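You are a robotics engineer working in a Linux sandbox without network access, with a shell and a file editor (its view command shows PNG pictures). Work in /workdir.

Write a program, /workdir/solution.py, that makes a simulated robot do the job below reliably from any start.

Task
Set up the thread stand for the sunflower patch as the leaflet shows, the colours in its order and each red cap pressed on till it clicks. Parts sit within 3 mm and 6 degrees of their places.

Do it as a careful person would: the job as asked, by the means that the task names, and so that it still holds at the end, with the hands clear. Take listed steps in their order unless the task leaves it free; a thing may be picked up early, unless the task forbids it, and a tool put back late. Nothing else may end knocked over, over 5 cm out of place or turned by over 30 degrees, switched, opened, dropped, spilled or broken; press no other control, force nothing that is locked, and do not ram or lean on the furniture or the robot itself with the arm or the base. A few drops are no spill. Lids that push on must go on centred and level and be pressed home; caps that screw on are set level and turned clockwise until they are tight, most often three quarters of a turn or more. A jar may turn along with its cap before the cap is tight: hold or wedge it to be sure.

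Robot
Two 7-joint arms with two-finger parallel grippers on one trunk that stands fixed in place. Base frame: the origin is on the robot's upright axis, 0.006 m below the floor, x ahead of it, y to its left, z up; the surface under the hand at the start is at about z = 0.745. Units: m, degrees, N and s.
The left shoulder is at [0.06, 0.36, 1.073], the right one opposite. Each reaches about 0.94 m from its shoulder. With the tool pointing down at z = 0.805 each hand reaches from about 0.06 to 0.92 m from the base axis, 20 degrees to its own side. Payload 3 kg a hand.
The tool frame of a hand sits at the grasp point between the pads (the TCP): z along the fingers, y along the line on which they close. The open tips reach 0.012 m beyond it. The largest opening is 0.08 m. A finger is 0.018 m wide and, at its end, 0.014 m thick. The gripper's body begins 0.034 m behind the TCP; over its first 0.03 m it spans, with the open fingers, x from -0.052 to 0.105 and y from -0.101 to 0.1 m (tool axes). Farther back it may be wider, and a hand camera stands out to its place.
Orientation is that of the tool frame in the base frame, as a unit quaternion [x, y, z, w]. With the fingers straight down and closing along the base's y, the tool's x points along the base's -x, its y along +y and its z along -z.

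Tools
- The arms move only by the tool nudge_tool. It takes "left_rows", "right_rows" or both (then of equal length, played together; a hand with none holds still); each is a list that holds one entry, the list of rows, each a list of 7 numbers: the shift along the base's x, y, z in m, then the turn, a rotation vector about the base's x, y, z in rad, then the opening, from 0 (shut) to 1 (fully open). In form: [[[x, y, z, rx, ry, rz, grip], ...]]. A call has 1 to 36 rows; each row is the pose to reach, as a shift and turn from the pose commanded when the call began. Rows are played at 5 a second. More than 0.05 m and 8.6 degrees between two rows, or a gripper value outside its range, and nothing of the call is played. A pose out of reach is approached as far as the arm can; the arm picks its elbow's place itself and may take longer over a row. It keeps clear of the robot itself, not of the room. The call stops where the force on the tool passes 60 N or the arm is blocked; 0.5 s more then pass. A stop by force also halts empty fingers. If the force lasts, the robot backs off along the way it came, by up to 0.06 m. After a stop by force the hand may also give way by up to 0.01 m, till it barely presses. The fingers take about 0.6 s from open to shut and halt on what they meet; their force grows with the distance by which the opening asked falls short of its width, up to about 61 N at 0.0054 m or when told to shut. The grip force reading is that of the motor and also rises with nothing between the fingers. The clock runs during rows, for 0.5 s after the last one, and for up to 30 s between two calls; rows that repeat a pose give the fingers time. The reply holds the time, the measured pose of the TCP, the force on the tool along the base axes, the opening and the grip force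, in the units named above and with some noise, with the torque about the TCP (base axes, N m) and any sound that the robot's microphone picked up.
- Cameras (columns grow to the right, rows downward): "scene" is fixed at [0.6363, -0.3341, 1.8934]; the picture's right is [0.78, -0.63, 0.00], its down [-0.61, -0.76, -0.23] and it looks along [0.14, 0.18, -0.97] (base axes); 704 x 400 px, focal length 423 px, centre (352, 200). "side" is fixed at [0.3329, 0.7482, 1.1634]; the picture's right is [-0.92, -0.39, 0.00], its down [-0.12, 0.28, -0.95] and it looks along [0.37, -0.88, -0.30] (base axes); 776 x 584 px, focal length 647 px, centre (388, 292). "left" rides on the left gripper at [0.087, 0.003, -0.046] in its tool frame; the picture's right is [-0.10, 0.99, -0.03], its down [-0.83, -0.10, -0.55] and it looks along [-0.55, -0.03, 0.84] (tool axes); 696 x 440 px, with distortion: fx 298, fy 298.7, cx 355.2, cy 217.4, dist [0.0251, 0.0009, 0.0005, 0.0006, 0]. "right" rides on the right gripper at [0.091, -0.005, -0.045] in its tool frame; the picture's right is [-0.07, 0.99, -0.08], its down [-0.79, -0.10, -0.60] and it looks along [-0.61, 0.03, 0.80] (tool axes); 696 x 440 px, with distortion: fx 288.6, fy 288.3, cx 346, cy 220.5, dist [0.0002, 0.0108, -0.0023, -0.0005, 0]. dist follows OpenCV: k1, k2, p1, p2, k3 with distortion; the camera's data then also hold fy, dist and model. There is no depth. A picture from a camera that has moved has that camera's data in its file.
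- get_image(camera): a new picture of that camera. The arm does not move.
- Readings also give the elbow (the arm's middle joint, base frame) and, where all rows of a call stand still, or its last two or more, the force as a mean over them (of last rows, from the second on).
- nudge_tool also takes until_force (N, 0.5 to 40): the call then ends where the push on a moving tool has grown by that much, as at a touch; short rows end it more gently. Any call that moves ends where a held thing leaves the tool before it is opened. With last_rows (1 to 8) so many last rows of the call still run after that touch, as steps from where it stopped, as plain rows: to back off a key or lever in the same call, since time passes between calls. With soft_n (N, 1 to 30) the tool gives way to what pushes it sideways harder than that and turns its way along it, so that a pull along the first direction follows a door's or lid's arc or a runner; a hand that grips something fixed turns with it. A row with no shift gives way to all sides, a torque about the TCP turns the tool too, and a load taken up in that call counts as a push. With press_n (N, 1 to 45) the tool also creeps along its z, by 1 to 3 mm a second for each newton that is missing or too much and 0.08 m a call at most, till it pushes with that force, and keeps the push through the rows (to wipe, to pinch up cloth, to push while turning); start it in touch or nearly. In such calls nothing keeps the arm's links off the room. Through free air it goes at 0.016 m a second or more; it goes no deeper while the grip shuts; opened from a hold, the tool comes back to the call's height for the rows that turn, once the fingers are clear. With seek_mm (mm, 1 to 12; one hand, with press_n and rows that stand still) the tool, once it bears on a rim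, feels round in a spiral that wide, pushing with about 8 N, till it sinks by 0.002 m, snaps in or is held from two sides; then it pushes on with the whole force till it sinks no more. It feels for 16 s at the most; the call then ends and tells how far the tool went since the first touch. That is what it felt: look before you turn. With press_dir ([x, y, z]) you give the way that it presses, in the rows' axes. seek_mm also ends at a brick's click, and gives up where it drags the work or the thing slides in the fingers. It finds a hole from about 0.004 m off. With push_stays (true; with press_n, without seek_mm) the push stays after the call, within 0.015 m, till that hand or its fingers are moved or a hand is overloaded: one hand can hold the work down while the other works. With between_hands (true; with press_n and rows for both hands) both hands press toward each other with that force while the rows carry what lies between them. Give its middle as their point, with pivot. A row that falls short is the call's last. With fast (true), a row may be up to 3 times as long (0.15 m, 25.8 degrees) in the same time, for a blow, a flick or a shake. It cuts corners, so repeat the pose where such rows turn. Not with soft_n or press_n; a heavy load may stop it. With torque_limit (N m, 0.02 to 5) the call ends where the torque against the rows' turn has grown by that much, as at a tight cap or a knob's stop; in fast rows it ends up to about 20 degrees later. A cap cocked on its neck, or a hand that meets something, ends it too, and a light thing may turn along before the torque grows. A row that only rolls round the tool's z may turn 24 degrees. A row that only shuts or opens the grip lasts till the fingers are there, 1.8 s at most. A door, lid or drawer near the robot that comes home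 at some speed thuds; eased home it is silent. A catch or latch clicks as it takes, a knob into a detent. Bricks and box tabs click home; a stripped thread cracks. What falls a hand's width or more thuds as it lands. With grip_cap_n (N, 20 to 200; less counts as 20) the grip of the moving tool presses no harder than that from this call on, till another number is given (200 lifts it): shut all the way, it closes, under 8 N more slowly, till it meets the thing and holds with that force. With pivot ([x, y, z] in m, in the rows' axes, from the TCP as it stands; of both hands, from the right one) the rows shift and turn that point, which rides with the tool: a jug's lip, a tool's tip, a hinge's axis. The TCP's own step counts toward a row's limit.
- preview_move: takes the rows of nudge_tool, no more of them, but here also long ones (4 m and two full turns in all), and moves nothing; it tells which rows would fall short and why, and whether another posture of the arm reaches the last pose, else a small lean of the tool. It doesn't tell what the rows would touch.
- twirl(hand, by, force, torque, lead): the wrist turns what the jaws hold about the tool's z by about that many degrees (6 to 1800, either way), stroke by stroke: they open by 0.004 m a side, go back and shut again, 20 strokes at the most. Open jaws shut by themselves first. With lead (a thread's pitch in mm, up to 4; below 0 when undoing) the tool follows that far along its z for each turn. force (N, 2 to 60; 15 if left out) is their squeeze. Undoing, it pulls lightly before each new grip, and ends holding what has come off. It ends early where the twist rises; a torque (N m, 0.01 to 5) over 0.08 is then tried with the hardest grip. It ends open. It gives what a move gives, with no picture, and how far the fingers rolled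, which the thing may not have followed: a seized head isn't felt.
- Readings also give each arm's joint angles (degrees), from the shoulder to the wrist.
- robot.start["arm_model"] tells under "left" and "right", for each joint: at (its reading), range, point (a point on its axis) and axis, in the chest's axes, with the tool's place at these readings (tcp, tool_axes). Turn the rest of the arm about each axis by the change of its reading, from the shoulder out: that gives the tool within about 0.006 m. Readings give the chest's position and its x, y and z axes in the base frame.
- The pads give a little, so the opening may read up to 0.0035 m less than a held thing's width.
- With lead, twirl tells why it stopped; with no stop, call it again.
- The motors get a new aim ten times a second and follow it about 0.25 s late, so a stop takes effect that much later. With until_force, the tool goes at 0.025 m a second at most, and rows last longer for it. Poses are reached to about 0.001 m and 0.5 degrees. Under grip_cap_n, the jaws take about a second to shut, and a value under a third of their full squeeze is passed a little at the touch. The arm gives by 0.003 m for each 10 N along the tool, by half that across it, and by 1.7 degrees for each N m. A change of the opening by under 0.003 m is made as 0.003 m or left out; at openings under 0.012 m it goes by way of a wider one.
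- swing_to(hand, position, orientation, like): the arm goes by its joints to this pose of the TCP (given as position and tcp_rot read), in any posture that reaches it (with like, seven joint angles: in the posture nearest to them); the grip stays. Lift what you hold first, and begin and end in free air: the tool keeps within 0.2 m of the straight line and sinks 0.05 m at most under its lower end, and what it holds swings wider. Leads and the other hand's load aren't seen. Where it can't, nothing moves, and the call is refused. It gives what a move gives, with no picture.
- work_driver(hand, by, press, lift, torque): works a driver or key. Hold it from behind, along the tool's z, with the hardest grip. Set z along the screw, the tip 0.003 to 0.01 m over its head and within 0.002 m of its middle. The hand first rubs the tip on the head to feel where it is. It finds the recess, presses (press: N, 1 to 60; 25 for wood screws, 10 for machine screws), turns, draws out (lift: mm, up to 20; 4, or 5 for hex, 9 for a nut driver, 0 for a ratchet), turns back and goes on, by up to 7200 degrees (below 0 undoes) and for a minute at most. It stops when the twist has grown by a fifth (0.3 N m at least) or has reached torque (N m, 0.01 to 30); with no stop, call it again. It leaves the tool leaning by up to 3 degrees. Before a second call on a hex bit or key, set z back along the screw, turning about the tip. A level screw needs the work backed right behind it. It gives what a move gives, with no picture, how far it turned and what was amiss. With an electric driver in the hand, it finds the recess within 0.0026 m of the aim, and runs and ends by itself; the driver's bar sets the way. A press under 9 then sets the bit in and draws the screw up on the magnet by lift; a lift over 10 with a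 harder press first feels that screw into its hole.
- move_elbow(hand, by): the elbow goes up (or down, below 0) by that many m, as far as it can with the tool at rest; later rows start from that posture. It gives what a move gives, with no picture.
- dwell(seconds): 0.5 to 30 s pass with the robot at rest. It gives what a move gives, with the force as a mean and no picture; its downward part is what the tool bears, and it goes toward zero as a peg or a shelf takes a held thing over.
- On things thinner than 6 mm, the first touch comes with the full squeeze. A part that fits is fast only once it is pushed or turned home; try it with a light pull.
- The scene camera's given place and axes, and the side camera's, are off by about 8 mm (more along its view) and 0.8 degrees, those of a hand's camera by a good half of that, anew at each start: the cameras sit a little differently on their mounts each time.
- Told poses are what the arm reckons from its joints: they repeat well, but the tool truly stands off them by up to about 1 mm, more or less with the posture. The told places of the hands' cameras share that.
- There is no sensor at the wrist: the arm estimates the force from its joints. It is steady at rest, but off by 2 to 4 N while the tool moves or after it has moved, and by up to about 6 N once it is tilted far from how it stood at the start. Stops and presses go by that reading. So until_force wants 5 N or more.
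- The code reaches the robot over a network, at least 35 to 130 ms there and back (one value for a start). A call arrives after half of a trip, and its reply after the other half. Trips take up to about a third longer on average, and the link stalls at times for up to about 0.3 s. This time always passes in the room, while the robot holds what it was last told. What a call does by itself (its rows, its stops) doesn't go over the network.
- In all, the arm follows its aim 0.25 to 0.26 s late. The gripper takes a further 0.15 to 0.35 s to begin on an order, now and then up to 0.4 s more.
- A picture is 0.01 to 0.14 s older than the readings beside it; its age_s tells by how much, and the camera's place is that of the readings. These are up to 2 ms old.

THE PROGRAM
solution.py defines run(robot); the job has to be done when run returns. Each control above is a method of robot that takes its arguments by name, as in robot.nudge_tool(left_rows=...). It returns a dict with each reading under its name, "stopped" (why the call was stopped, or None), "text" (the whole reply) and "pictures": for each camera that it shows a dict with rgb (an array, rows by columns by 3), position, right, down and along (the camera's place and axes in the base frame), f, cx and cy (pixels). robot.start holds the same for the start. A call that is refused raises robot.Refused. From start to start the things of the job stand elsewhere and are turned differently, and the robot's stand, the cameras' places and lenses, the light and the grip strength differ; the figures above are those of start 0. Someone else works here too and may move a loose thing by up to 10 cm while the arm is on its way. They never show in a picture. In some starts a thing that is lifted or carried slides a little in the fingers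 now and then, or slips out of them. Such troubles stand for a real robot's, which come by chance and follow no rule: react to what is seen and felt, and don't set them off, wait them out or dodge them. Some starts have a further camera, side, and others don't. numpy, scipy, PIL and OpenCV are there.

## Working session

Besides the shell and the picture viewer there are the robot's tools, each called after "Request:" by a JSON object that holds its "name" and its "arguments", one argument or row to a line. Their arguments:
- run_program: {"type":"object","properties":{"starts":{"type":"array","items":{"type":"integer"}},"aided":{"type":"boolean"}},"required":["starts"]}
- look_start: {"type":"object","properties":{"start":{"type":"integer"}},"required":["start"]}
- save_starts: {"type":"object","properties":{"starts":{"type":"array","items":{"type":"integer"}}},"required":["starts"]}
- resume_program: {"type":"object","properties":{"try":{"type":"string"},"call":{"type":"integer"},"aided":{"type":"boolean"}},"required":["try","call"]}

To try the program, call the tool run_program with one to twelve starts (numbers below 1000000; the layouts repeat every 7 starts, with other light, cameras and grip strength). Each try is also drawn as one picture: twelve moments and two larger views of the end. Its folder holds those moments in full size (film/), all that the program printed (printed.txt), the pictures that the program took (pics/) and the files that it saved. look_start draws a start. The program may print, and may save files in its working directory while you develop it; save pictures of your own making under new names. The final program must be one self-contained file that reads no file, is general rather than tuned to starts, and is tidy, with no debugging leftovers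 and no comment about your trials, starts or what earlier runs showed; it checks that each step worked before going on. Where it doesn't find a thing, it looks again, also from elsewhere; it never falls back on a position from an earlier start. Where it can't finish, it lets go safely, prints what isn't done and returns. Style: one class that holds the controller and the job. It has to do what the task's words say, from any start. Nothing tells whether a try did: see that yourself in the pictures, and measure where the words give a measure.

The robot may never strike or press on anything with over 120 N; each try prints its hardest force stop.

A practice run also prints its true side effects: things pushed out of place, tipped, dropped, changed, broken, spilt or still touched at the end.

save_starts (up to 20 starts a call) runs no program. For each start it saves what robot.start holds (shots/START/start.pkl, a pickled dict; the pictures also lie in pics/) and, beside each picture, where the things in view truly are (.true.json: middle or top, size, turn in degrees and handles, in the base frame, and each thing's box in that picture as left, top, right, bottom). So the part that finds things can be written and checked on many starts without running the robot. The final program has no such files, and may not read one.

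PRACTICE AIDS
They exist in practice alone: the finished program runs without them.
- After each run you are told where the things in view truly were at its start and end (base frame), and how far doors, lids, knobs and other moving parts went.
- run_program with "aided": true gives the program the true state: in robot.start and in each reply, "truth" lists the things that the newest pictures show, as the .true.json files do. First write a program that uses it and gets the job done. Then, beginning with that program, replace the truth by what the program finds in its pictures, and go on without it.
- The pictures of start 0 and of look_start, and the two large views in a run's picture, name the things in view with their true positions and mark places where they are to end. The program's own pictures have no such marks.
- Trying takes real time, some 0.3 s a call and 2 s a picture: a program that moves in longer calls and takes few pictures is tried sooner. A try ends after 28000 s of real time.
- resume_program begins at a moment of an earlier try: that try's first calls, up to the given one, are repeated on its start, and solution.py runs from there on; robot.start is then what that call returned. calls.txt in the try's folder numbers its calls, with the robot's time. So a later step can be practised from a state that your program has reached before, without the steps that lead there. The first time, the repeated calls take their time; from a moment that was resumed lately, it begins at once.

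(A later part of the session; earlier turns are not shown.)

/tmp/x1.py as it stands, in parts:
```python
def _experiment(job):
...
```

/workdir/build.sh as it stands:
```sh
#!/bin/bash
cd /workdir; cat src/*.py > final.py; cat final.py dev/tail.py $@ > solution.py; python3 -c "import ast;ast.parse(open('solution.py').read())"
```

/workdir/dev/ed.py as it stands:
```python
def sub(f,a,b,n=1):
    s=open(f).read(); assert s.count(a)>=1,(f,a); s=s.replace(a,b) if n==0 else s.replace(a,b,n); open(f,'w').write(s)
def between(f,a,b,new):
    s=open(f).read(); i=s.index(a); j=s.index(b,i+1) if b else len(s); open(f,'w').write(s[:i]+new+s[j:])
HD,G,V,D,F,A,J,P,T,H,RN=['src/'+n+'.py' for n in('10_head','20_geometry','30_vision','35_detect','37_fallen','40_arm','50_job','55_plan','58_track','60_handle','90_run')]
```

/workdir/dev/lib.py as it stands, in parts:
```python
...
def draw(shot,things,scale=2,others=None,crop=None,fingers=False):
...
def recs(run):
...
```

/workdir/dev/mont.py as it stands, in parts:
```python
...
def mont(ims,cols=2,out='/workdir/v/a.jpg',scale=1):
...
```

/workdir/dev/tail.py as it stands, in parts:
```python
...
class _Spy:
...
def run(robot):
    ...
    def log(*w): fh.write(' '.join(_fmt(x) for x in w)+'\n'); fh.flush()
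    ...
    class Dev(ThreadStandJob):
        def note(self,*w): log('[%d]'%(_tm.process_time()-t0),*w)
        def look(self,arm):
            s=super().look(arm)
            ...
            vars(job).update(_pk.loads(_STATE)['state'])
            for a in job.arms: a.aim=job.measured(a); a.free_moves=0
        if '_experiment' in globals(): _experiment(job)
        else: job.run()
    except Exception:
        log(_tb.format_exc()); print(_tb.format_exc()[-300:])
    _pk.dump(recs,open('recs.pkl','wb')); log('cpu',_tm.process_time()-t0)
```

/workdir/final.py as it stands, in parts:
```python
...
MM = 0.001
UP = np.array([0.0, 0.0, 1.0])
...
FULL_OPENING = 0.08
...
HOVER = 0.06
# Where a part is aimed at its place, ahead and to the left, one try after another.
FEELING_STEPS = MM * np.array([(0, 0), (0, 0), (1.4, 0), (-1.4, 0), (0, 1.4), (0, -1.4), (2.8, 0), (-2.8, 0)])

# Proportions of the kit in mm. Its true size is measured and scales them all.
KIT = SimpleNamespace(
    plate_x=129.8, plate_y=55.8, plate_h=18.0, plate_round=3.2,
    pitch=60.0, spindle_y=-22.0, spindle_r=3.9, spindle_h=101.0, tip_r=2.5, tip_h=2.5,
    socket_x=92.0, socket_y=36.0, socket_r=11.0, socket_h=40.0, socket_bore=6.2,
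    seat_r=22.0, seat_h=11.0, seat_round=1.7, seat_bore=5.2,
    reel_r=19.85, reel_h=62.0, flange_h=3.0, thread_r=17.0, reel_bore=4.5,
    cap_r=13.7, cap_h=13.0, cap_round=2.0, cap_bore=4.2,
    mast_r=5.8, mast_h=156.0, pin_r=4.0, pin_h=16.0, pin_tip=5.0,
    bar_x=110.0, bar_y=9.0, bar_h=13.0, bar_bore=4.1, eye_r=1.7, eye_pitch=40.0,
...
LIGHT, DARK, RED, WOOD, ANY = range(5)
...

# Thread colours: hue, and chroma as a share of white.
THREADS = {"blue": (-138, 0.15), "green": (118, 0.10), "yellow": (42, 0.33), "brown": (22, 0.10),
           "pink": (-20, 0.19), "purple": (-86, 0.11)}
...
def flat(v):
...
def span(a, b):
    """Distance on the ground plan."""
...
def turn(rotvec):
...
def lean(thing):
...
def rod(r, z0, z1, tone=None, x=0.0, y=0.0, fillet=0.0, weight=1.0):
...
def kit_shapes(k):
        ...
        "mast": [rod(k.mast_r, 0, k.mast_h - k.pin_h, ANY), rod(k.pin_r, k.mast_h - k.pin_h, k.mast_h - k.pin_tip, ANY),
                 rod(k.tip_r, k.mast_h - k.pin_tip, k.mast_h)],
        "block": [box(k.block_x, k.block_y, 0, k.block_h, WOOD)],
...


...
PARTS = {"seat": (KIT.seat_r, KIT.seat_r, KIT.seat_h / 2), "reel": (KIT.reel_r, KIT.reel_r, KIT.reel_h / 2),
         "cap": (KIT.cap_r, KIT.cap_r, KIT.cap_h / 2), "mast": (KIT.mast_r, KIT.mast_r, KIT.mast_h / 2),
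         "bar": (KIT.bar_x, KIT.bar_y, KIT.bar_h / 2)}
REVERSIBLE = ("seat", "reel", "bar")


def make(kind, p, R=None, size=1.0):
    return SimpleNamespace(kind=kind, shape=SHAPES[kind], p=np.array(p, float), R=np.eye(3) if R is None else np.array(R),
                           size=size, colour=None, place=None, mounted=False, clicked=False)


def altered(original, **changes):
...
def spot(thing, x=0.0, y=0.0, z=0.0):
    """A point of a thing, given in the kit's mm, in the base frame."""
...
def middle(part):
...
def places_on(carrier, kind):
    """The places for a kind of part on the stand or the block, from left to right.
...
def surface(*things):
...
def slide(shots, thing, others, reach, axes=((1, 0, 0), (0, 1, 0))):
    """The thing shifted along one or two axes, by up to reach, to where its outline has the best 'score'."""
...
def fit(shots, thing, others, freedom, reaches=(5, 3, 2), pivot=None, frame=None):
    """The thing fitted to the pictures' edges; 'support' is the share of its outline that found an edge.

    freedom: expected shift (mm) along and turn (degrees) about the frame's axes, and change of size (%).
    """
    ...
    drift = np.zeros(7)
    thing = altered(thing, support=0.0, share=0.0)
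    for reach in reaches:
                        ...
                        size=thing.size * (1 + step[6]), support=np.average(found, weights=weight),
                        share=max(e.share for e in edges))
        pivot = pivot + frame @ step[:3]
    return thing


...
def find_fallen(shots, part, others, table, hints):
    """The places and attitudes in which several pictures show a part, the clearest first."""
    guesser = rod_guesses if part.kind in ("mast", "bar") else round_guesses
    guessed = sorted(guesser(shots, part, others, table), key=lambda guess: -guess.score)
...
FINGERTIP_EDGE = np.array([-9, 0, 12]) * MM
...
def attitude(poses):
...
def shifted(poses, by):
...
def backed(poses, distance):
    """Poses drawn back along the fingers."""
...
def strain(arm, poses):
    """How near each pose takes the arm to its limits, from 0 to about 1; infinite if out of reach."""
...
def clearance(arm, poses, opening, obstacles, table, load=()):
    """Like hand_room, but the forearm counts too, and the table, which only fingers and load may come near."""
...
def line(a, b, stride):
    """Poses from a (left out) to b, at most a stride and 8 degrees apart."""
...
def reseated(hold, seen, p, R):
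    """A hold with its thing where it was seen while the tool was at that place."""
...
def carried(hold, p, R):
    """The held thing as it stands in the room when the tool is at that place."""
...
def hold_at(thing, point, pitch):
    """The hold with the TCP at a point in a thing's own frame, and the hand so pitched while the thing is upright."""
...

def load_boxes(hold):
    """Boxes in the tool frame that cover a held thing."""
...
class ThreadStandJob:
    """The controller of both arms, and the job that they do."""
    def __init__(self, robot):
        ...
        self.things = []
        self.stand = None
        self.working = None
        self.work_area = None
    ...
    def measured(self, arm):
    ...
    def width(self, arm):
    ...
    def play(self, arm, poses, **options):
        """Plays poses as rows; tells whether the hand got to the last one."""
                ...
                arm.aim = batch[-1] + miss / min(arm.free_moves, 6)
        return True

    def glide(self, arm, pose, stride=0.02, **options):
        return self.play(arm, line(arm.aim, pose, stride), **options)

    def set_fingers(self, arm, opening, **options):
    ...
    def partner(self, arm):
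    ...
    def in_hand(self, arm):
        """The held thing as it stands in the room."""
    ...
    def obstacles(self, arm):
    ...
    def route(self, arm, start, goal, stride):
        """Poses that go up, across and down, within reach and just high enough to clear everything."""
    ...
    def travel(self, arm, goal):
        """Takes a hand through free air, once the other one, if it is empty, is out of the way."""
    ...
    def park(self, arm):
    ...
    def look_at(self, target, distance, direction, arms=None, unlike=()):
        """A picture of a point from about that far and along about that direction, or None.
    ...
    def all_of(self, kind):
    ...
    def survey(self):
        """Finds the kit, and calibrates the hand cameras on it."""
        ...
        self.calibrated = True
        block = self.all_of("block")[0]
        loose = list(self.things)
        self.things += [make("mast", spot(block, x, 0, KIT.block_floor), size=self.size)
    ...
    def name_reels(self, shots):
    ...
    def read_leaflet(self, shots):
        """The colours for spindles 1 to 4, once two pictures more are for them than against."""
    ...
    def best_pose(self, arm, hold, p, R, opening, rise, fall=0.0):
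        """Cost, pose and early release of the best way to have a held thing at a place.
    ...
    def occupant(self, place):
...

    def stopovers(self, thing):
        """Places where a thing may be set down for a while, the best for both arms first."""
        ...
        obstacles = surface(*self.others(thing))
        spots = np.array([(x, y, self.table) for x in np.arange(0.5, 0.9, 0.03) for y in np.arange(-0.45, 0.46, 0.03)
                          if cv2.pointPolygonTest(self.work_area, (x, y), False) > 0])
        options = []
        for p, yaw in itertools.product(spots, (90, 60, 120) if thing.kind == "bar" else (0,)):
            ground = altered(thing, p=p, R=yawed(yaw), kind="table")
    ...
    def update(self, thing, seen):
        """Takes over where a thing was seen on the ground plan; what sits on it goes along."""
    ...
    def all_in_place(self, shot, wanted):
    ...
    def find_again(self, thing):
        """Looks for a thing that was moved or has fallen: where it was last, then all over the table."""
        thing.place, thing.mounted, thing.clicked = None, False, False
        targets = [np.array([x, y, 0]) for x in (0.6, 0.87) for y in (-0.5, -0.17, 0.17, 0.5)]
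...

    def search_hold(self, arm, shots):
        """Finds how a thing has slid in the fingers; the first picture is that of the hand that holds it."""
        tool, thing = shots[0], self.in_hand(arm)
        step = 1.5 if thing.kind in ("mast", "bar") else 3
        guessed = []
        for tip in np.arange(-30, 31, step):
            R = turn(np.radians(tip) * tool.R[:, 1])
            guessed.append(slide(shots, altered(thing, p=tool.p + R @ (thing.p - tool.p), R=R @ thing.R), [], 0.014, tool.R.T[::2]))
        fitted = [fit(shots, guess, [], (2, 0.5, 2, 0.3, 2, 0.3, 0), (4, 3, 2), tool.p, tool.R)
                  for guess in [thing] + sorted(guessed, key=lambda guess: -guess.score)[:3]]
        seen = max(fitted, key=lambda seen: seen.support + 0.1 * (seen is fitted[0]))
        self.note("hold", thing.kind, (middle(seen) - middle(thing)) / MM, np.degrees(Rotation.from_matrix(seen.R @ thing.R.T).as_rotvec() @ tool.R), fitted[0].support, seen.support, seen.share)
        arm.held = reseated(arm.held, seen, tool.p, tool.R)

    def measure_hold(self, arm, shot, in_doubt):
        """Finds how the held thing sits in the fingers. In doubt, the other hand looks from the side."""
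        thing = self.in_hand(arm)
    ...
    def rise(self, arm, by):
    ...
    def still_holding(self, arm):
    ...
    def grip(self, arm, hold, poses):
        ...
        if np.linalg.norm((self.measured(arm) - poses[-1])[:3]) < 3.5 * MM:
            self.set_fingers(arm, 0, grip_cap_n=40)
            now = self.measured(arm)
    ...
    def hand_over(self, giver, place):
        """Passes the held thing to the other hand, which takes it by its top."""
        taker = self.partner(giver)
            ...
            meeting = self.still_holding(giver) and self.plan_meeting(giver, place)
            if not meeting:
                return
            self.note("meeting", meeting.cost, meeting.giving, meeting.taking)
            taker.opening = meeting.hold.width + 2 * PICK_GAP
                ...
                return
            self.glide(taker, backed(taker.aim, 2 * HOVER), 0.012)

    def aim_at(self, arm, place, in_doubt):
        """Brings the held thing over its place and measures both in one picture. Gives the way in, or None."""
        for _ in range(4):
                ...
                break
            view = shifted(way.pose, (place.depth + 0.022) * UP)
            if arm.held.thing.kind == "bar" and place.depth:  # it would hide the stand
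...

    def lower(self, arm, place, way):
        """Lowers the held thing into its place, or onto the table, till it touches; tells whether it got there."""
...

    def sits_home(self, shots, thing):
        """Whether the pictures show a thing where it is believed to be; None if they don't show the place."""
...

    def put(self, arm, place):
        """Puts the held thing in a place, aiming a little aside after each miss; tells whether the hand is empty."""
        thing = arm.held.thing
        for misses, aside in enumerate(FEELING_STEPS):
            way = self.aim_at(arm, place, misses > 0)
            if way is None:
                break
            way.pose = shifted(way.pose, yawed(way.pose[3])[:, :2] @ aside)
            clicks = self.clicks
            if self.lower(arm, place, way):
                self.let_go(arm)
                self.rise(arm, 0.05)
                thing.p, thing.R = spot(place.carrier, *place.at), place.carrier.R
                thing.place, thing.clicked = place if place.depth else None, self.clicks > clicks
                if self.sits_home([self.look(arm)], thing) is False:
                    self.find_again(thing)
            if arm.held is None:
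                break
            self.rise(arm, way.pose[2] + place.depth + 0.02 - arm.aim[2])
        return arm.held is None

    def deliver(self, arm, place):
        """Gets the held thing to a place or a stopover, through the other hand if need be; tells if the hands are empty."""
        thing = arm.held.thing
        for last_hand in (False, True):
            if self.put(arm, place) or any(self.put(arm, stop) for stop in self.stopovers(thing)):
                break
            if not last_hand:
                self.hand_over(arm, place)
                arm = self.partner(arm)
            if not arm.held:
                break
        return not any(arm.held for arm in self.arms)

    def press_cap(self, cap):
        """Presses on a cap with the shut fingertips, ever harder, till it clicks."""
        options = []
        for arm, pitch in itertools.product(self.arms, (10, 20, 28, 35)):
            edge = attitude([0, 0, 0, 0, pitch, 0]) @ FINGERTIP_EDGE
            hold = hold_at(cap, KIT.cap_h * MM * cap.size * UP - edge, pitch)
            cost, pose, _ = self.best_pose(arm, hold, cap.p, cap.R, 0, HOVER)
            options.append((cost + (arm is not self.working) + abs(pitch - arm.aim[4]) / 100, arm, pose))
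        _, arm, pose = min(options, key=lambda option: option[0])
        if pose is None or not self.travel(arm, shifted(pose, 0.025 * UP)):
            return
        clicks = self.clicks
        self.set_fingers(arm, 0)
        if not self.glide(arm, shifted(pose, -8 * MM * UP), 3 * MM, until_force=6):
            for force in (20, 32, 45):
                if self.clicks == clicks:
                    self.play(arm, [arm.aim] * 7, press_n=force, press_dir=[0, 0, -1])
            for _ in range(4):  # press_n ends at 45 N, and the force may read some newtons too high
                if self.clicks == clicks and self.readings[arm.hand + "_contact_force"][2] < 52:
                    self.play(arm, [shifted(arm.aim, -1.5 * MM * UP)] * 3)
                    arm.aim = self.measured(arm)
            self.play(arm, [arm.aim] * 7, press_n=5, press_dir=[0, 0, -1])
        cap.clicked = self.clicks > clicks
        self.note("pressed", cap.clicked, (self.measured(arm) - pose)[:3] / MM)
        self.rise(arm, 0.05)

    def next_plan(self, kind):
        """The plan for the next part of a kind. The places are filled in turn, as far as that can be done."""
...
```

```bash
cd /workdir && python3 - <<'E'
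import sys; sys.path.insert(0,'dev')
from ed import *
between(HD,"# Where a part is aimed","\n# Proportions","")
sub(G,"place=None, mounted=False, clicked=False","place=None, clicked=False")
sub(T,"thing.place, thing.mounted, thing.clicked = None, False, False","thing.place, thing.clicked = None, False")
between(A,"def load_boxes",None,'''def sag(thing):
    """How far a thing may slide down in the fingers and still be held."""
    return min(0.8 * PARTS[thing.kind][2] * MM, 0.03)


def load_boxes(hold):
    """Boxes in the tool frame that cover a held thing, also if it should sag."""
    if hold is None:
        return []
    points = surface(carried(hold, np.zeros(3), np.eye(3)))
    points = np.vstack([points, points - sag(hold.thing) * hold.R[:, 2]])
    points = points[np.argsort(points @ hold.R[:, 0 if hold.thing.kind == "bar" else 2])]
    return [SimpleNamespace(mid=(part.min(0) + part.max(0)) / 2, half=np.ptp(part, axis=0) / 2)
            for part in np.array_split(points, 8)]


''')
between(T,"    def search_hold","    def measure_hold",'''    def search_hold(self, arm, shots):
        """Finds how a thing has slid in the fingers; the first picture is that of the hand that holds it."""
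        tool, thing = shots[0], self.in_hand(arm)
        tips = np.arange(-30, 31, 1.5 if thing.kind in ("mast", "bar") else 3)
        guessed = []
        for tip, lift in itertools.product(tips, (0, -0.024, 0.024) if sag(thing) > 0.01 else (0,)):
            R = turn(np.radians(tip) * tool.R[:, 1])
            guess = altered(thing, p=tool.p + R @ (thing.p + lift * thing.R[:, 2] - tool.p), R=R @ thing.R)
            guessed.append(slide(shots, guess, [], 0.014, tool.R.T[::2]))
        fitted = [fit(shots, guess, [], (2, 0.5, 2, 0.3, 2, 0.3, 0), (4, 3, 2), tool.p, tool.R)
                  for guess in [thing] + sorted(guessed, key=lambda guess: -guess.score)[:5]]
        seen = max(fitted, key=lambda seen: seen.support + 0.1 * (seen is fitted[0]))
        self.note("hold", thing.kind, (middle(seen) - middle(thing)) / MM, np.degrees(Rotation.from_matrix(seen.R @ thing.R.T).as_rotvec() @ tool.R), fitted[0].support, seen.support, seen.share)
        arm.held = reseated(arm.held, seen, tool.p, tool.R)

''')
sub(H,"view = shifted(way.pose, (place.depth + 0.022) * UP)","view = shifted(way.pose, (place.depth + max(0.022, sag(arm.held.thing) + 0.008)) * UP)")
between(H,"    def lower","    def sits_home",'''    def lower(self, arm, place, way, seek):
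        """Lowers the held thing into its place, or onto the table; tells whether it got there.

        Where it bears on the rim, it feels for the way in, up to 'seek' mm round.
        """
        def at(height):
            return shifted(way.pose, height * UP)

        def height():
            return self.measured(arm)[2] - way.pose[2]

        above, entered = at(place.depth + 4 * MM), at(max(place.depth - 7 * MM, 0))
        end, enough = (at(way.early or -MM), way.early + 4.5 * MM) if place.depth else (at(-4 * MM), 0.01)
        self.glide(arm, at(max(height() - 2 * MM, place.depth + 0.01)), 0.015)
        if self.still_holding(arm):
            self.play(arm, line(arm.aim, above, 5 * MM) + line(above, entered, 1.5 * MM) + line(entered, end, 3.5 * MM),
                      until_force=9)
        self.note("down", (height() - way.early) / MM, "of", place.depth / MM, "early", way.early / MM, (self.measured(arm) - way.pose)[:2] / MM)
        if self.still_holding(arm) and enough < height() < place.depth + 6 * MM:
            self.play(arm, [arm.aim] * 5, press_n=10, seek_mm=seek, press_dir=[0, 0, -1])
            self.note("sought", height() / MM, (self.measured(arm) - way.pose)[:2] / MM)
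            if height() < way.early - 2 * MM and way.early:
                self.rise(arm, way.early - height())
        return self.still_holding(arm) and height() < enough

''')
between(H,"    def put(","    def press_cap",'''    def put(self, arm, place):
        """Puts the held thing in a place, aiming anew after each miss; tells whether the hand is empty."""
        thing = arm.held.thing
        for misses, seek in enumerate((4, 4, 6, 8)):
            way = self.aim_at(arm, place, misses > 0)
            if way is None:
                break
            clicks = self.clicks
            if self.lower(arm, place, way, seek):
                self.let_go(arm)
                self.rise(arm, 0.05)
                thing.p, thing.R = spot(place.carrier, *place.at), place.carrier.R
                thing.place, thing.clicked = place if place.depth else None, self.clicks > clicks
                if self.sits_home([self.look(arm)], thing) is False:
                    self.find_again(thing)
            if arm.held is None:
                break
            self.rise(arm, max(way.pose[2] + place.depth - arm.aim[2], 0) + 0.02)
        return arm.held is None

    def lay_down(self, arm):
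        """Lowers the held thing, as it hangs, onto a free spot of the table and lets go."""
        thing = self.in_hand(arm)
        foot = flat(middle(thing)) + surface(thing)[:, 2].min() * UP
        poses = shifted(arm.aim, self.table_spots() - foot)
        poses = poses[np.maximum(strain(arm, poses), strain(arm, shifted(poses, HOVER * UP))) < np.inf]
        room = clearance(arm, poses, FULL_OPENING, self.obstacles(arm), self.table - 0.05, load_boxes(arm.held))
        pose = poses[np.argmin(span(poses, [0.66, 0, 0, 0, 0, 0]) - 20 * room)] if len(poses) else arm.aim
        self.travel(arm, shifted(pose, 0.04 * UP))
        self.glide(arm, shifted(arm.aim, (self.table - surface(self.in_hand(arm))[:, 2].min() - 0.03) * UP), 4 * MM, until_force=8)
        arm.held.thing.p, arm.held.thing.R = self.in_hand(arm).p, self.in_hand(arm).R
        self.note("laid down", thing.kind, arm.aim)
        self.let_go(arm)
        self.rise(arm, HOVER)

    def deliver(self, arm, place):
        """Gets the held thing to a place, else to a stopover, through the other hand if need be, else onto the table."""
        thing = arm.held.thing
        for may_pass in (True, False):
            if self.put(arm, place) or any(self.put(arm, stop) for stop in self.stopovers(thing)):
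                return
            if may_pass and self.hand_over(arm, place):
                arm = self.partner(arm)
            elif arm.held:
                self.lay_down(arm)
                return self.find_again(thing)
            else:
                return

''')
sub(H,'''"""Passes the held thing to the other hand, which takes it by its top."""''','''"""Passes the held thing to the other hand, which takes it by its top; tells whether that worked."""''')
sub(H,'''            if not meeting:
                return
''','''            if not meeting:
                break
''')
sub(H,'''0.012)
                return
            self.glide(taker, backed(taker.aim, 2 * HOVER), 0.012)
''','''0.012)
                return True
            self.glide(taker, backed(taker.aim, 2 * HOVER), 0.012)
        return False
''')
sub(H,"self.set_fingers(arm, 0, grip_cap_n=40)","self.set_fingers(arm, 0, grip_cap_n=200 if hold.thing.kind in RODS else 40)")
between(H,"    def press_cap",None,'''    def press_cap(self, cap):
        """Presses on a cap with the shut fingertips, ever harder, till it clicks."""
        options = []
        for arm, pitch in itertools.product(self.arms, (10, 20, 28, 35)):
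            edge = attitude([0, 0, 0, 0, pitch, 0]) @ FINGERTIP_EDGE
            hold = hold_at(cap, KIT.cap_h * MM * cap.size * UP - edge, pitch)
            cost, pose, _ = self.best_pose(arm, hold, cap.p, cap.R, 0, HOVER)
            options.append((cost + (arm is not self.working) + abs(pitch - arm.aim[4]) / 100, arm, pose))
        _, arm, pose = min(options, key=lambda option: option[0])
        if pose is None or not self.travel(arm, shifted(pose, 0.025 * UP)):
            return
        clicks = self.clicks
        self.set_fingers(arm, 0)
        if not self.glide(arm, shifted(pose, -8 * MM * UP), 3 * MM, until_force=6):
            for force in (13, 20, 26, 32, 38, 45):
                if self.clicks == clicks:
                    self.play(arm, [arm.aim] * 6, press_n=force, press_dir=[0, 0, -1])
            for _ in range(4):  # press_n ends at 45 N, and the force may read some newtons too high
                if self.clicks == clicks and self.readings[arm.hand + "_contact_force"][2] < 52:
                    self.play(arm, [shifted(arm.aim, -1.5 * MM * UP)] * 3)
                    arm.aim = self.measured(arm)
            self.play(arm, [arm.aim] * 7, press_n=5, press_dir=[0, 0, -1])
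        cap.clicked = self.clicks > clicks
        self.note("pressed", cap.clicked, (self.measured(arm) - pose)[:3] / MM)
        self.rise(arm, 0.05)

''')
open(RN,'w').write('''    # ------------------------------------------------------------ the job

    def wanted(self, kind):
        """The places on the stand for a kind of part, in the order to fill them, each with the parts that suit it."""
        places = places_on(self.stand, kind)
        if kind == "mast":  # the far socket first: the near one may serve to pass a mast to the other hand
            places.sort(key=lambda place: -span(spot(self.stand, *place.at), self.block.p))
        return [(place, [t for t in self.all_of(kind) if kind != "reel" or t.colour == colour])
                for place, colour in zip(places, self.order)]

    def mounted(self, kind):
        return [part for place, parts in self.wanted(kind) for part in parts if part is self.occupant(place)]

    def next_plan(self, kind):
        """The plan for the next part of a kind. The places are filled in turn, as far as that can be done."""
        done = set()
        for place, parts in self.wanted(kind):
            if self.occupant(place):
                done |= {id(part) for part in parts if part is self.occupant(place)}
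                continue
            parts = sorted((part for part in parts if id(part) not in done),
                           key=lambda part: (bool(part.place) and part.place.carrier is self.stand, -part.p[1]))
            for planner, part in itertools.product((self.plan, self.plan_stopover, self.plan_rescue), parts):
                plan = (lean(part) < 8 or planner == self.plan_rescue) and planner(part, place)
                if plan:
                    self.note("plan", kind, place.at[0], plan.arm.hand, plan.cost, plan.pose, "" if plan.place is place else "STOPOVER")
                    return plan
        return None

    def inspect(self, parts):
        """Looks at the stand, and searches for those parts that are not in their places on it; tells if all are."""
        front = self.stand.R[:, 1]
        shots, unproven = [], list(parts)
        for sideways in (0, 0.6, -0.6):
            shot = unproven and self.look_at(self.stand.p + 0.05 * UP, 0.3, front + sideways * self.stand.R[:, 0] - UP, unlike=shots)
            if shot:
                if not self.all_in_place(shot, self.stand):
                    return False
                shots.append(shot)
                unproven = [part for part in unproven if not self.sits_home([shot], part)]
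        gone = [part for part in unproven if self.sits_home(shots, part) is False]
        for part in gone:
            self.find_again(part)
        return not gone

    def do_step(self, kind):
        """Does one step of the leaflet: gets all parts of a kind into their places, and caps pressed home."""
        count = len(self.wanted(kind))
        for _ in range(4 * count + 9):
            loose = [cap for cap in self.mounted("cap") if not cap.clicked and cap.presses < 3]
            if loose:
                if loose[0].presses == 0 or self.inspect(loose):
                    loose[0].presses += 1
                    self.press_cap(loose[0])
            elif len(self.mounted(kind)) < count:
                plan = self.next_plan(kind)
                if plan is None:
                    break
                if self.take(plan):
                    self.deliver(plan.arm, plan.place)
            elif self.inspect(self.mounted(kind)):
                return
        raise RuntimeError(f"a {kind} could not be brought into its place")

    def report(self, steps_left):
        silent = [str(number) for number, place in enumerate(places_on(self.stand, "cap") if self.stand else [], 1)
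                  if self.occupant(place) and not self.occupant(place).clicked]
        if steps_left:
            print("Not done: the steps for", ", ".join(steps_left))
        if silent:
            print("No click was heard from the cap on spindle", ", ".join(silent))
        if not steps_left and not silent:
            print("The thread stand is set up:", ", ".join(self.order))

    def run(self):
        steps_left = list(PARTS)
        try:
            shots = self.survey()
            self.name_reels(shots)
            self.order = self.read_leaflet(shots)
            while steps_left:
                self.do_step(steps_left[0])
                steps_left.pop(0)
        except (RuntimeError, self.robot.Refused) as problem:
            print("Stopped:", problem)
        self.report(steps_left)
        for arm in self.arms:
            if arm.held:
                self.lay_down(arm)
        for arm in self.arms:
            self.park(arm)


def run(robot):
    ThreadStandJob(robot).run()
''')
sub(G,"place=None, clicked=False","place=None, presses=0, clicked=False")
sub(T,"thing.place, thing.clicked = None, False","thing.place, thing.presses = None, 0")
sub(G,'REVERSIBLE = ("seat", "reel", "bar")\n','REVERSIBLE = ("seat", "reel", "bar")\nRODS = ("mast", "bar")\n')
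for f in (F,A,T): sub(f,'in ("mast", "bar")','in RODS',0)
sub(J,"        self.stand = None\n","        self.stand, self.block = None, None\n")
sub(J,'''        block = self.all_of("block")[0]
''','''        self.block = block = self.all_of("block")[0]
''')
sub(P,'''        spots = np.array([(x, y, self.table) for x in np.arange(0.5, 0.9, 0.03) for y in np.arange(-0.45, 0.46, 0.03)
                          if cv2.pointPolygonTest(self.work_area, (x, y), False) > 0])
''','')
sub(P,"itertools.product(spots, (90","itertools.product(self.table_spots(), (90")
sub(P,"    def stopovers",'''    def table_spots(self):
        """Points spread over that part of the table where the kit stood."""
        return np.array([(x, y, self.table) for x in np.arange(0.5, 0.9, 0.03) for y in np.arange(-0.45, 0.46, 0.03)
                         if cv2.pointPolygonTest(self.work_area, (x, y), False) > 0])

    def stopovers''')
sub('dev/tail.py',"""            for a in job.arms: a.aim""","""            job.block=job.all_of('block')[0]
            for t in job.things: t.presses=getattr(t,'presses',0)
            for a in job.arms: a.aim""")
sub('dev/tail.py',"""        def look(self,arm):""","""        def travel(self,arm,goal):
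            todo=globals().get('_DROP',{}).get(arm.held and arm.held.thing.kind)
            if todo and span(arm.aim,goal)>0.08:
                f=todo.pop(0)
                if f is not None:
                    self.park(self.partner(arm)); P=self.route(arm,arm.aim,goal,0.025)
                    k=next(i for i,p in enumerate(P) if span(p,arm.aim)>=f*span(goal,arm.aim))
                    self.play(arm,P[:k+1]); log('FORCED DROP',arm.aim); arm.opening=self.width(arm)+0.004
                    self.play(arm,P[k+1:k+5]+[P[min(k+4,len(P)-1)]]*3); self.set_fingers(arm,0); self.readings.update(self.robot.dwell(seconds=2)); return False
            return super().travel(arm,goal)
        def look(self,arm):""")
sub('dev/tail.py',"""        if '_experiment' in globals(): _experiment(job)
""","""        if '_experiment' in globals(): _experiment(job)
        elif '_STATE' in globals():
            for kind in PARTS:
                if len(job.mounted(kind))<len(job.wanted(kind)):
                    for a in job.arms:
                        if a.held: job.deliver(a,next(p for p,parts in job.wanted(kind) if not job.occupant(p) and any(t is a.held.thing for t in parts)))
                    job.do_step(kind)
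                    if globals().get('_UNTIL',kind)==kind: break
""")
E
cat > dev/held.py <<'E'
# replays search_hold on recorded side looks
import sys; sys.path.insert(0,'dev')
from lib import *
for a in sys.argv[1:]:
    run,lo,hi=a.split(':'); R=recs(run)
    for s,r in zip(R,R[1:]):
        H=[a for a in r.arms if a.held]
        if not H or not int(lo)<=r.n<=int(hi) or s.n!=r.n-1 or s.shot.hand==r.shot.hand: continue
        arm=H[0]; job=ThreadStandJob.__new__(ThreadStandJob); vars(job).update(r.state)
        shots=sorted([r.shot,s.shot],key=lambda x:x.hand!=arm.hand)
        job.in_hand=lambda a:carried(a.held,shots[0].p,shots[0].R); out=[]; job.note=lambda *w:out.append(w)
        t=job.in_hand(arm); x=min([x for x in r.truth if x['name'].endswith(t.kind)],key=lambda x:np.linalg.norm(middle(t)-x['centre']))
        t0=time.time(); job.search_hold(arm,shots); u=job.in_hand(arm)
        print(r.n,t.kind,'err before',((x['centre']-middle(t))/MM).round(0),'after',((x['centre']-middle(u))/MM).round(0),'tilt',x['tilt'],'%.1f'%lean(u),'sup %.2f>%.2f'%out[0][-3:-1],'%.1fs'%(time.time()-t0))
E
./build.sh; export OMP_NUM_THREADS=1; python3 dev/held.py 009_start17:220:400 > /tmp/a & python3 dev/held.py 009_start11:80:260 > /tmp/b; wait; cat /tmp/a /tmp/b
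```

```text
221 mast err before [-0.  1.  0.] after [-1.  1. -1.] tilt 0 0.2 sup 0.77>0.77 3.3s
237 mast err before [  3.   1. -26.] after [-1.  1. -3.] tilt 3 3.8 sup 0.46>0.75 3.0s
246 mast err before [  4.   1. -27.] after [-0.  1. -3.] tilt 3 3.1 sup 0.33>0.81 3.2s
252 mast err before [ -1.   1. -33.] after [-1.  2.  1.] tilt 1 0.2 sup 0.50>0.62 3.2s
261 mast err before [ -6.   0. -31.] after [-5.  1.  2.] tilt 5 0.3 sup 0.35>0.55 3.2s
270 mast err before [ -4.   1. -30.] after [ -4.   1. -28.] tilt 4 1.4 sup 0.46>0.46 3.1s
279 mast err before [ -2.   2. -28.] after [ -1.   1. -28.] tilt 3 0.6 sup 0.38>0.38 3.1s
288 mast err before [ -1.   2. -28.] after [-1.  1.  2.] tilt 2 1.5 sup 0.47>0.79 3.2s
297 mast err before [ -2.   1. -28.] after [-0.  1.  2.] tilt 4 2.7 sup 0.45>0.69 3.0s
306 mast err before [  1.   1. -28.] after [ -0.   1. -12.] tilt 1 0.7 sup 0.52>0.71 3.0s
312 mast err before [  1.   1. -12.] after [ -1.   1. -13.] tilt 2 0.5 sup 0.58>0.58 3.0s
321 mast err before [ -1.   1. -13.] after [ -1.   2. -16.] tilt 3 1.2 sup 0.52>0.52 3.0s
330 mast err before [ -2.   1. -15.] after [ -1.   1. -17.] tilt 3 1.1 sup 0.46>0.46 3.2s
339 mast err before [  1.   2. -17.] after [ -0.   1. -19.] tilt 0 0.6 sup 0.56>0.56 3.1s
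348 mast err before [ -0.   1. -19.] after [ -0.   1. -19.] tilt 1 1.0 sup 0.51>0.51 3.1s
357 mast err before [ -1.   1. -19.] after [ -1.   1. -20.] tilt 2 0.5 sup 0.56>0.56 3.3s
366 mast err before [  0.   1. -20.] after [ -0.   2. -20.] tilt 0 0.5 sup 0.60>0.60 3.5s
375 mast err before [ -1.   2. -20.] after [ -1.   2. -21.] tilt 1 0.6 sup 0.54>0.54 3.5s
384 mast err before [ -1.   2. -21.] after [ -0.   2. -21.] tilt 1 0.8 sup 0.58>0.58 3.6s
393 mast err before [ -0.   1. -21.] after [-1.  1. -0.] tilt 1 0.5 sup 0.60>0.73 3.5s
399 mast err before [-1.  2. -1.] after [-1.  2. -1.] tilt 1 0.4 sup 0.69>0.69 3.8s
83 reel err before [-1. -0.  0.] after [ 17.  -6. -34.] tilt 0 11.3 sup 0.61>0.83 1.8s
111 reel err before [-0. -1.  0.] after [-0. -1.  0.] tilt 0 0.5 sup 0.61>0.61 1.6s
127 reel err before [-2.  0. -0.] after [-1.  0. -0.] tilt 0 0.5 sup 0.58>0.58 1.8s
219 mast err before [-2.  0. -0.] after [-0.  1. -1.] tilt 0 0.4 sup 0.52>0.63 4.1s
228 mast err before [-0.  0. -0.] after [-1.  0.  0.] tilt 1 0.7 sup 0.61>0.61 3.8s
237 mast err before [-1.  1. -0.] after [-1.  1. -0.] tilt 1 0.9 sup 0.61>0.61 3.8s
246 mast err before [-0.  0.  0.] after [ 0.  1. -0.] tilt 0 0.4 sup 0.68>0.68 3.7s
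255 mast err before [-0.  1.  0.] after [-0.  1.  1.] tilt 1 1.0 sup 0.70>0.70 3.6s
```

```bash
cd /workdir && cat >> dev/held.py <<'E'
        ims=globals().setdefault('ims',[]); ims+=[draw(x,[u],2,[],crop=(middle(t)+(0.035*UP if x is shots[0] and t.kind=='mast' else 0),115)) for x in shots]
mont((ims[::2]+ims[1::2])[:6],3)
E
python3 dev/held.py 009_start11:83:83 009_start17:270:270 009_start17:339:339
```

```text
83 reel err before [-1. -0.  0.] after [ 17.  -6. -34.] tilt 0 11.3 sup 0.61>0.83 1.9s
270 mast err before [ -4.   1. -30.] after [ -4.   1. -28.] tilt 4 1.4 sup 0.46>0.46 2.9s
339 mast err before [  1.   2. -17.] after [ -0.   1. -19.] tilt 0 0.6 sup 0.56>0.56 3.4s
```

View /workdir/v/a.jpg

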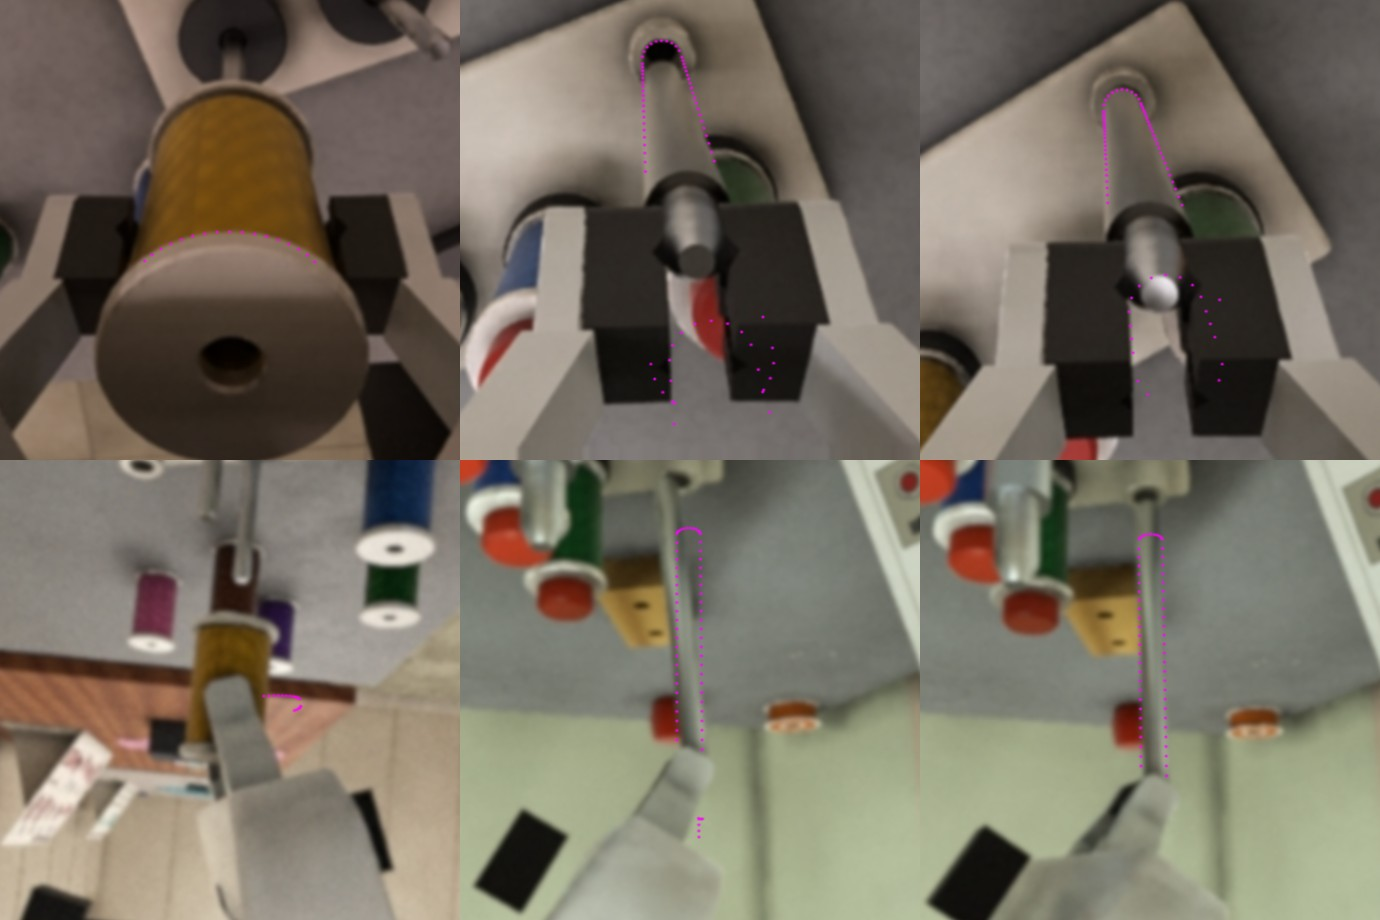

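```bash
cd /workdir && python3 - <<'E'
import sys; sys.path.insert(0,'dev')
from ed import *
sub(G,"""                 rod(k.tip_r, k.mast_h - k.pin_tip, k.mast_h)],""","""                 rod(k.tip_r, k.mast_h - k.pin_tip, k.mast_h), rod(k.pin_end, k.mast_h, k.mast_h, ANY)],""")
sub(HD,"pin_tip=5.0,","pin_tip=5.0, pin_end=2.2,")
sub(V,'''    """The thing fitted to the pictures' edges; 'support' is the share of its outline that found an edge.

''','''    """The thing fitted to the pictures' edges.

    It tells which 'share' of its outline is in sight, the 'support' that this finds, and the 'evidence' of both.
''')
sub(V,"support=0.0, share=0.0)","support=0.0, share=0.0, evidence=0.0)")
sub(V,"""                        share=max(e.share for e in edges))
""","""                        share=max(e.share for e in edges))
        thing.evidence = (thing.support - CHANCE_SUPPORT) * sum(e.share for e in edges) / len(shots)
""")
sub(HD,"\n# Thread colours","CHANCE_SUPPORT = 0.3  # so much of an outline finds edges where there is no such thing\n\n# Thread colours")
sub(T,"key=lambda seen: seen.support + 0.1 * (seen is fitted[0]))","key=lambda seen: seen.evidence + 0.04 * (seen is fitted[0]))")
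sub(T,"fitted[0].support, seen.support, seen.share)","fitted[0].evidence, seen.evidence, seen.support)")
E
cat > /tmp/x2.py <<'E'
_mh=ThreadStandJob.measure_hold
ThreadStandJob.measure_hold=lambda s,a,shot,d:_mh(s,a,shot,True)
_DROP={'seat':[None,0.3],'cap':[None,0.4,None,0.7],'bar':[0.3]}
E
./build.sh /tmp/x2.py; export OMP_NUM_THREADS=1; python3 dev/held.py 009_start17:220:345 > /tmp/a & python3 dev/held.py 009_start11:80:260 009_start19:0:300 > /tmp/b; wait; cat /tmp/a /tmp/b
```

```text
221 mast err before [-0.  1.  0.] after [-1.  1. -1.] tilt 0 0.2 sup 0.32>0.32 3.5s
237 mast err before [  3.   1. -26.] after [-1.  1. -3.] tilt 3 3.8 sup 0.10>0.32 3.1s
246 mast err before [  4.   1. -27.] after [-0.  1. -3.] tilt 3 3.1 sup 0.02>0.37 3.2s
252 mast err before [ -1.   1. -33.] after [-1.  2.  1.] tilt 1 0.2 sup 0.15>0.24 3.5s
261 mast err before [ -6.   0. -31.] after [-5.  1.  2.] tilt 5 0.3 sup 0.04>0.18 3.4s
270 mast err before [ -4.   1. -30.] after [ -4.   1. -28.] tilt 4 1.4 sup 0.12>0.12 3.4s
279 mast err before [ -2.   2. -28.] after [ -1.   1. -28.] tilt 3 0.6 sup 0.06>0.06 3.3s
288 mast err before [ -1.   2. -28.] after [-1.  1.  2.] tilt 2 1.5 sup 0.13>0.36 3.4s
297 mast err before [ -2.   1. -28.] after [-0.  1.  2.] tilt 4 2.7 sup 0.11>0.28 3.5s
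306 mast err before [  1.   1. -28.] after [ -0.   1. -12.] tilt 1 0.7 sup 0.17>0.29 3.5s
312 mast err before [  1.   1. -12.] after [-1.  1. 11.] tilt 2 0.6 sup 0.18>0.23 3.5s
321 mast err before [ -1.   1. -13.] after [ -1.   2. -16.] tilt 3 1.2 sup 0.15>0.15 3.4s
330 mast err before [ -2.   1. -15.] after [ -1.   1. -17.] tilt 3 1.1 sup 0.11>0.11 3.5s
339 mast err before [  1.   2. -17.] after [ -0.   1. -19.] tilt 0 0.6 sup 0.18>0.18 3.5s
83 reel err before [-1. -0.  0.] after [-1.  0. -0.] tilt 0 0.1 sup 0.24>0.24 1.8s
111 reel err before [-0. -1.  0.] after [-0. -1.  0.] tilt 0 0.5 sup 0.21>0.21 1.7s
127 reel err before [-2.  0. -0.] after [-1.  0. -0.] tilt 0 0.5 sup 0.22>0.22 1.9s
219 mast err before [-2.  0. -0.] after [-0.  1. -1.] tilt 0 0.4 sup 0.16>0.23 3.9s
228 mast err before [-0.  0. -0.] after [-1.  0.  0.] tilt 1 0.7 sup 0.21>0.21 3.9s
237 mast err before [-1.  1. -0.] after [-1.  1. -0.] tilt 1 0.9 sup 0.21>0.21 4.0s
246 mast err before [-0.  0.  0.] after [ 0.  1. -0.] tilt 0 0.4 sup 0.25>0.25 4.0s
255 mast err before [-0.  1.  0.] after [-0.  1.  1.] tilt 1 1.0 sup 0.26>0.26 3.9s
120 reel err before [ 0. -1. -1.] after [-0. -1. -0.] tilt 0 0.6 sup 0.27>0.27 1.3s
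189 mast err before [ 1. -0. -0.] after [ 0. -0. -1.] tilt 0 0.3 sup 0.19>0.19 3.0s
205 mast err before [ 1. -0. -0.] after [-0. -0. 22.] tilt 0 0.4 sup 0.25>0.30 2.8s
221 bar err before [-0. -0. -1.] after [ 0. -1.  0.] tilt 0 0.2 sup 0.11>0.11 1.3s
```

```bash
cd /workdir && cat > /tmp/s.py <<'E'
import sys; sys.path.insert(0,'dev')
from lib import *
ims=[]
for run,ns in (('009_start19',(189,205)),('009_start17',(221,399)),('009_start11',(228,)),('009_start9',range(200,240))):
    for r in recs(run):
        H=[a for a in r.arms if a.held and a.hand==r.shot.hand and a.held.thing.kind=='mast']
        if r.n in ns and H and len(ims)<6:
            t=carried(H[0].held,r.shot.p,r.shot.R); ims.append(draw(r.shot,[t],2.5,[],crop=(spot(t,z=120),92)))
mont(ims,3)
E
python3 /tmp/s.py
```

```text
(no output)
```

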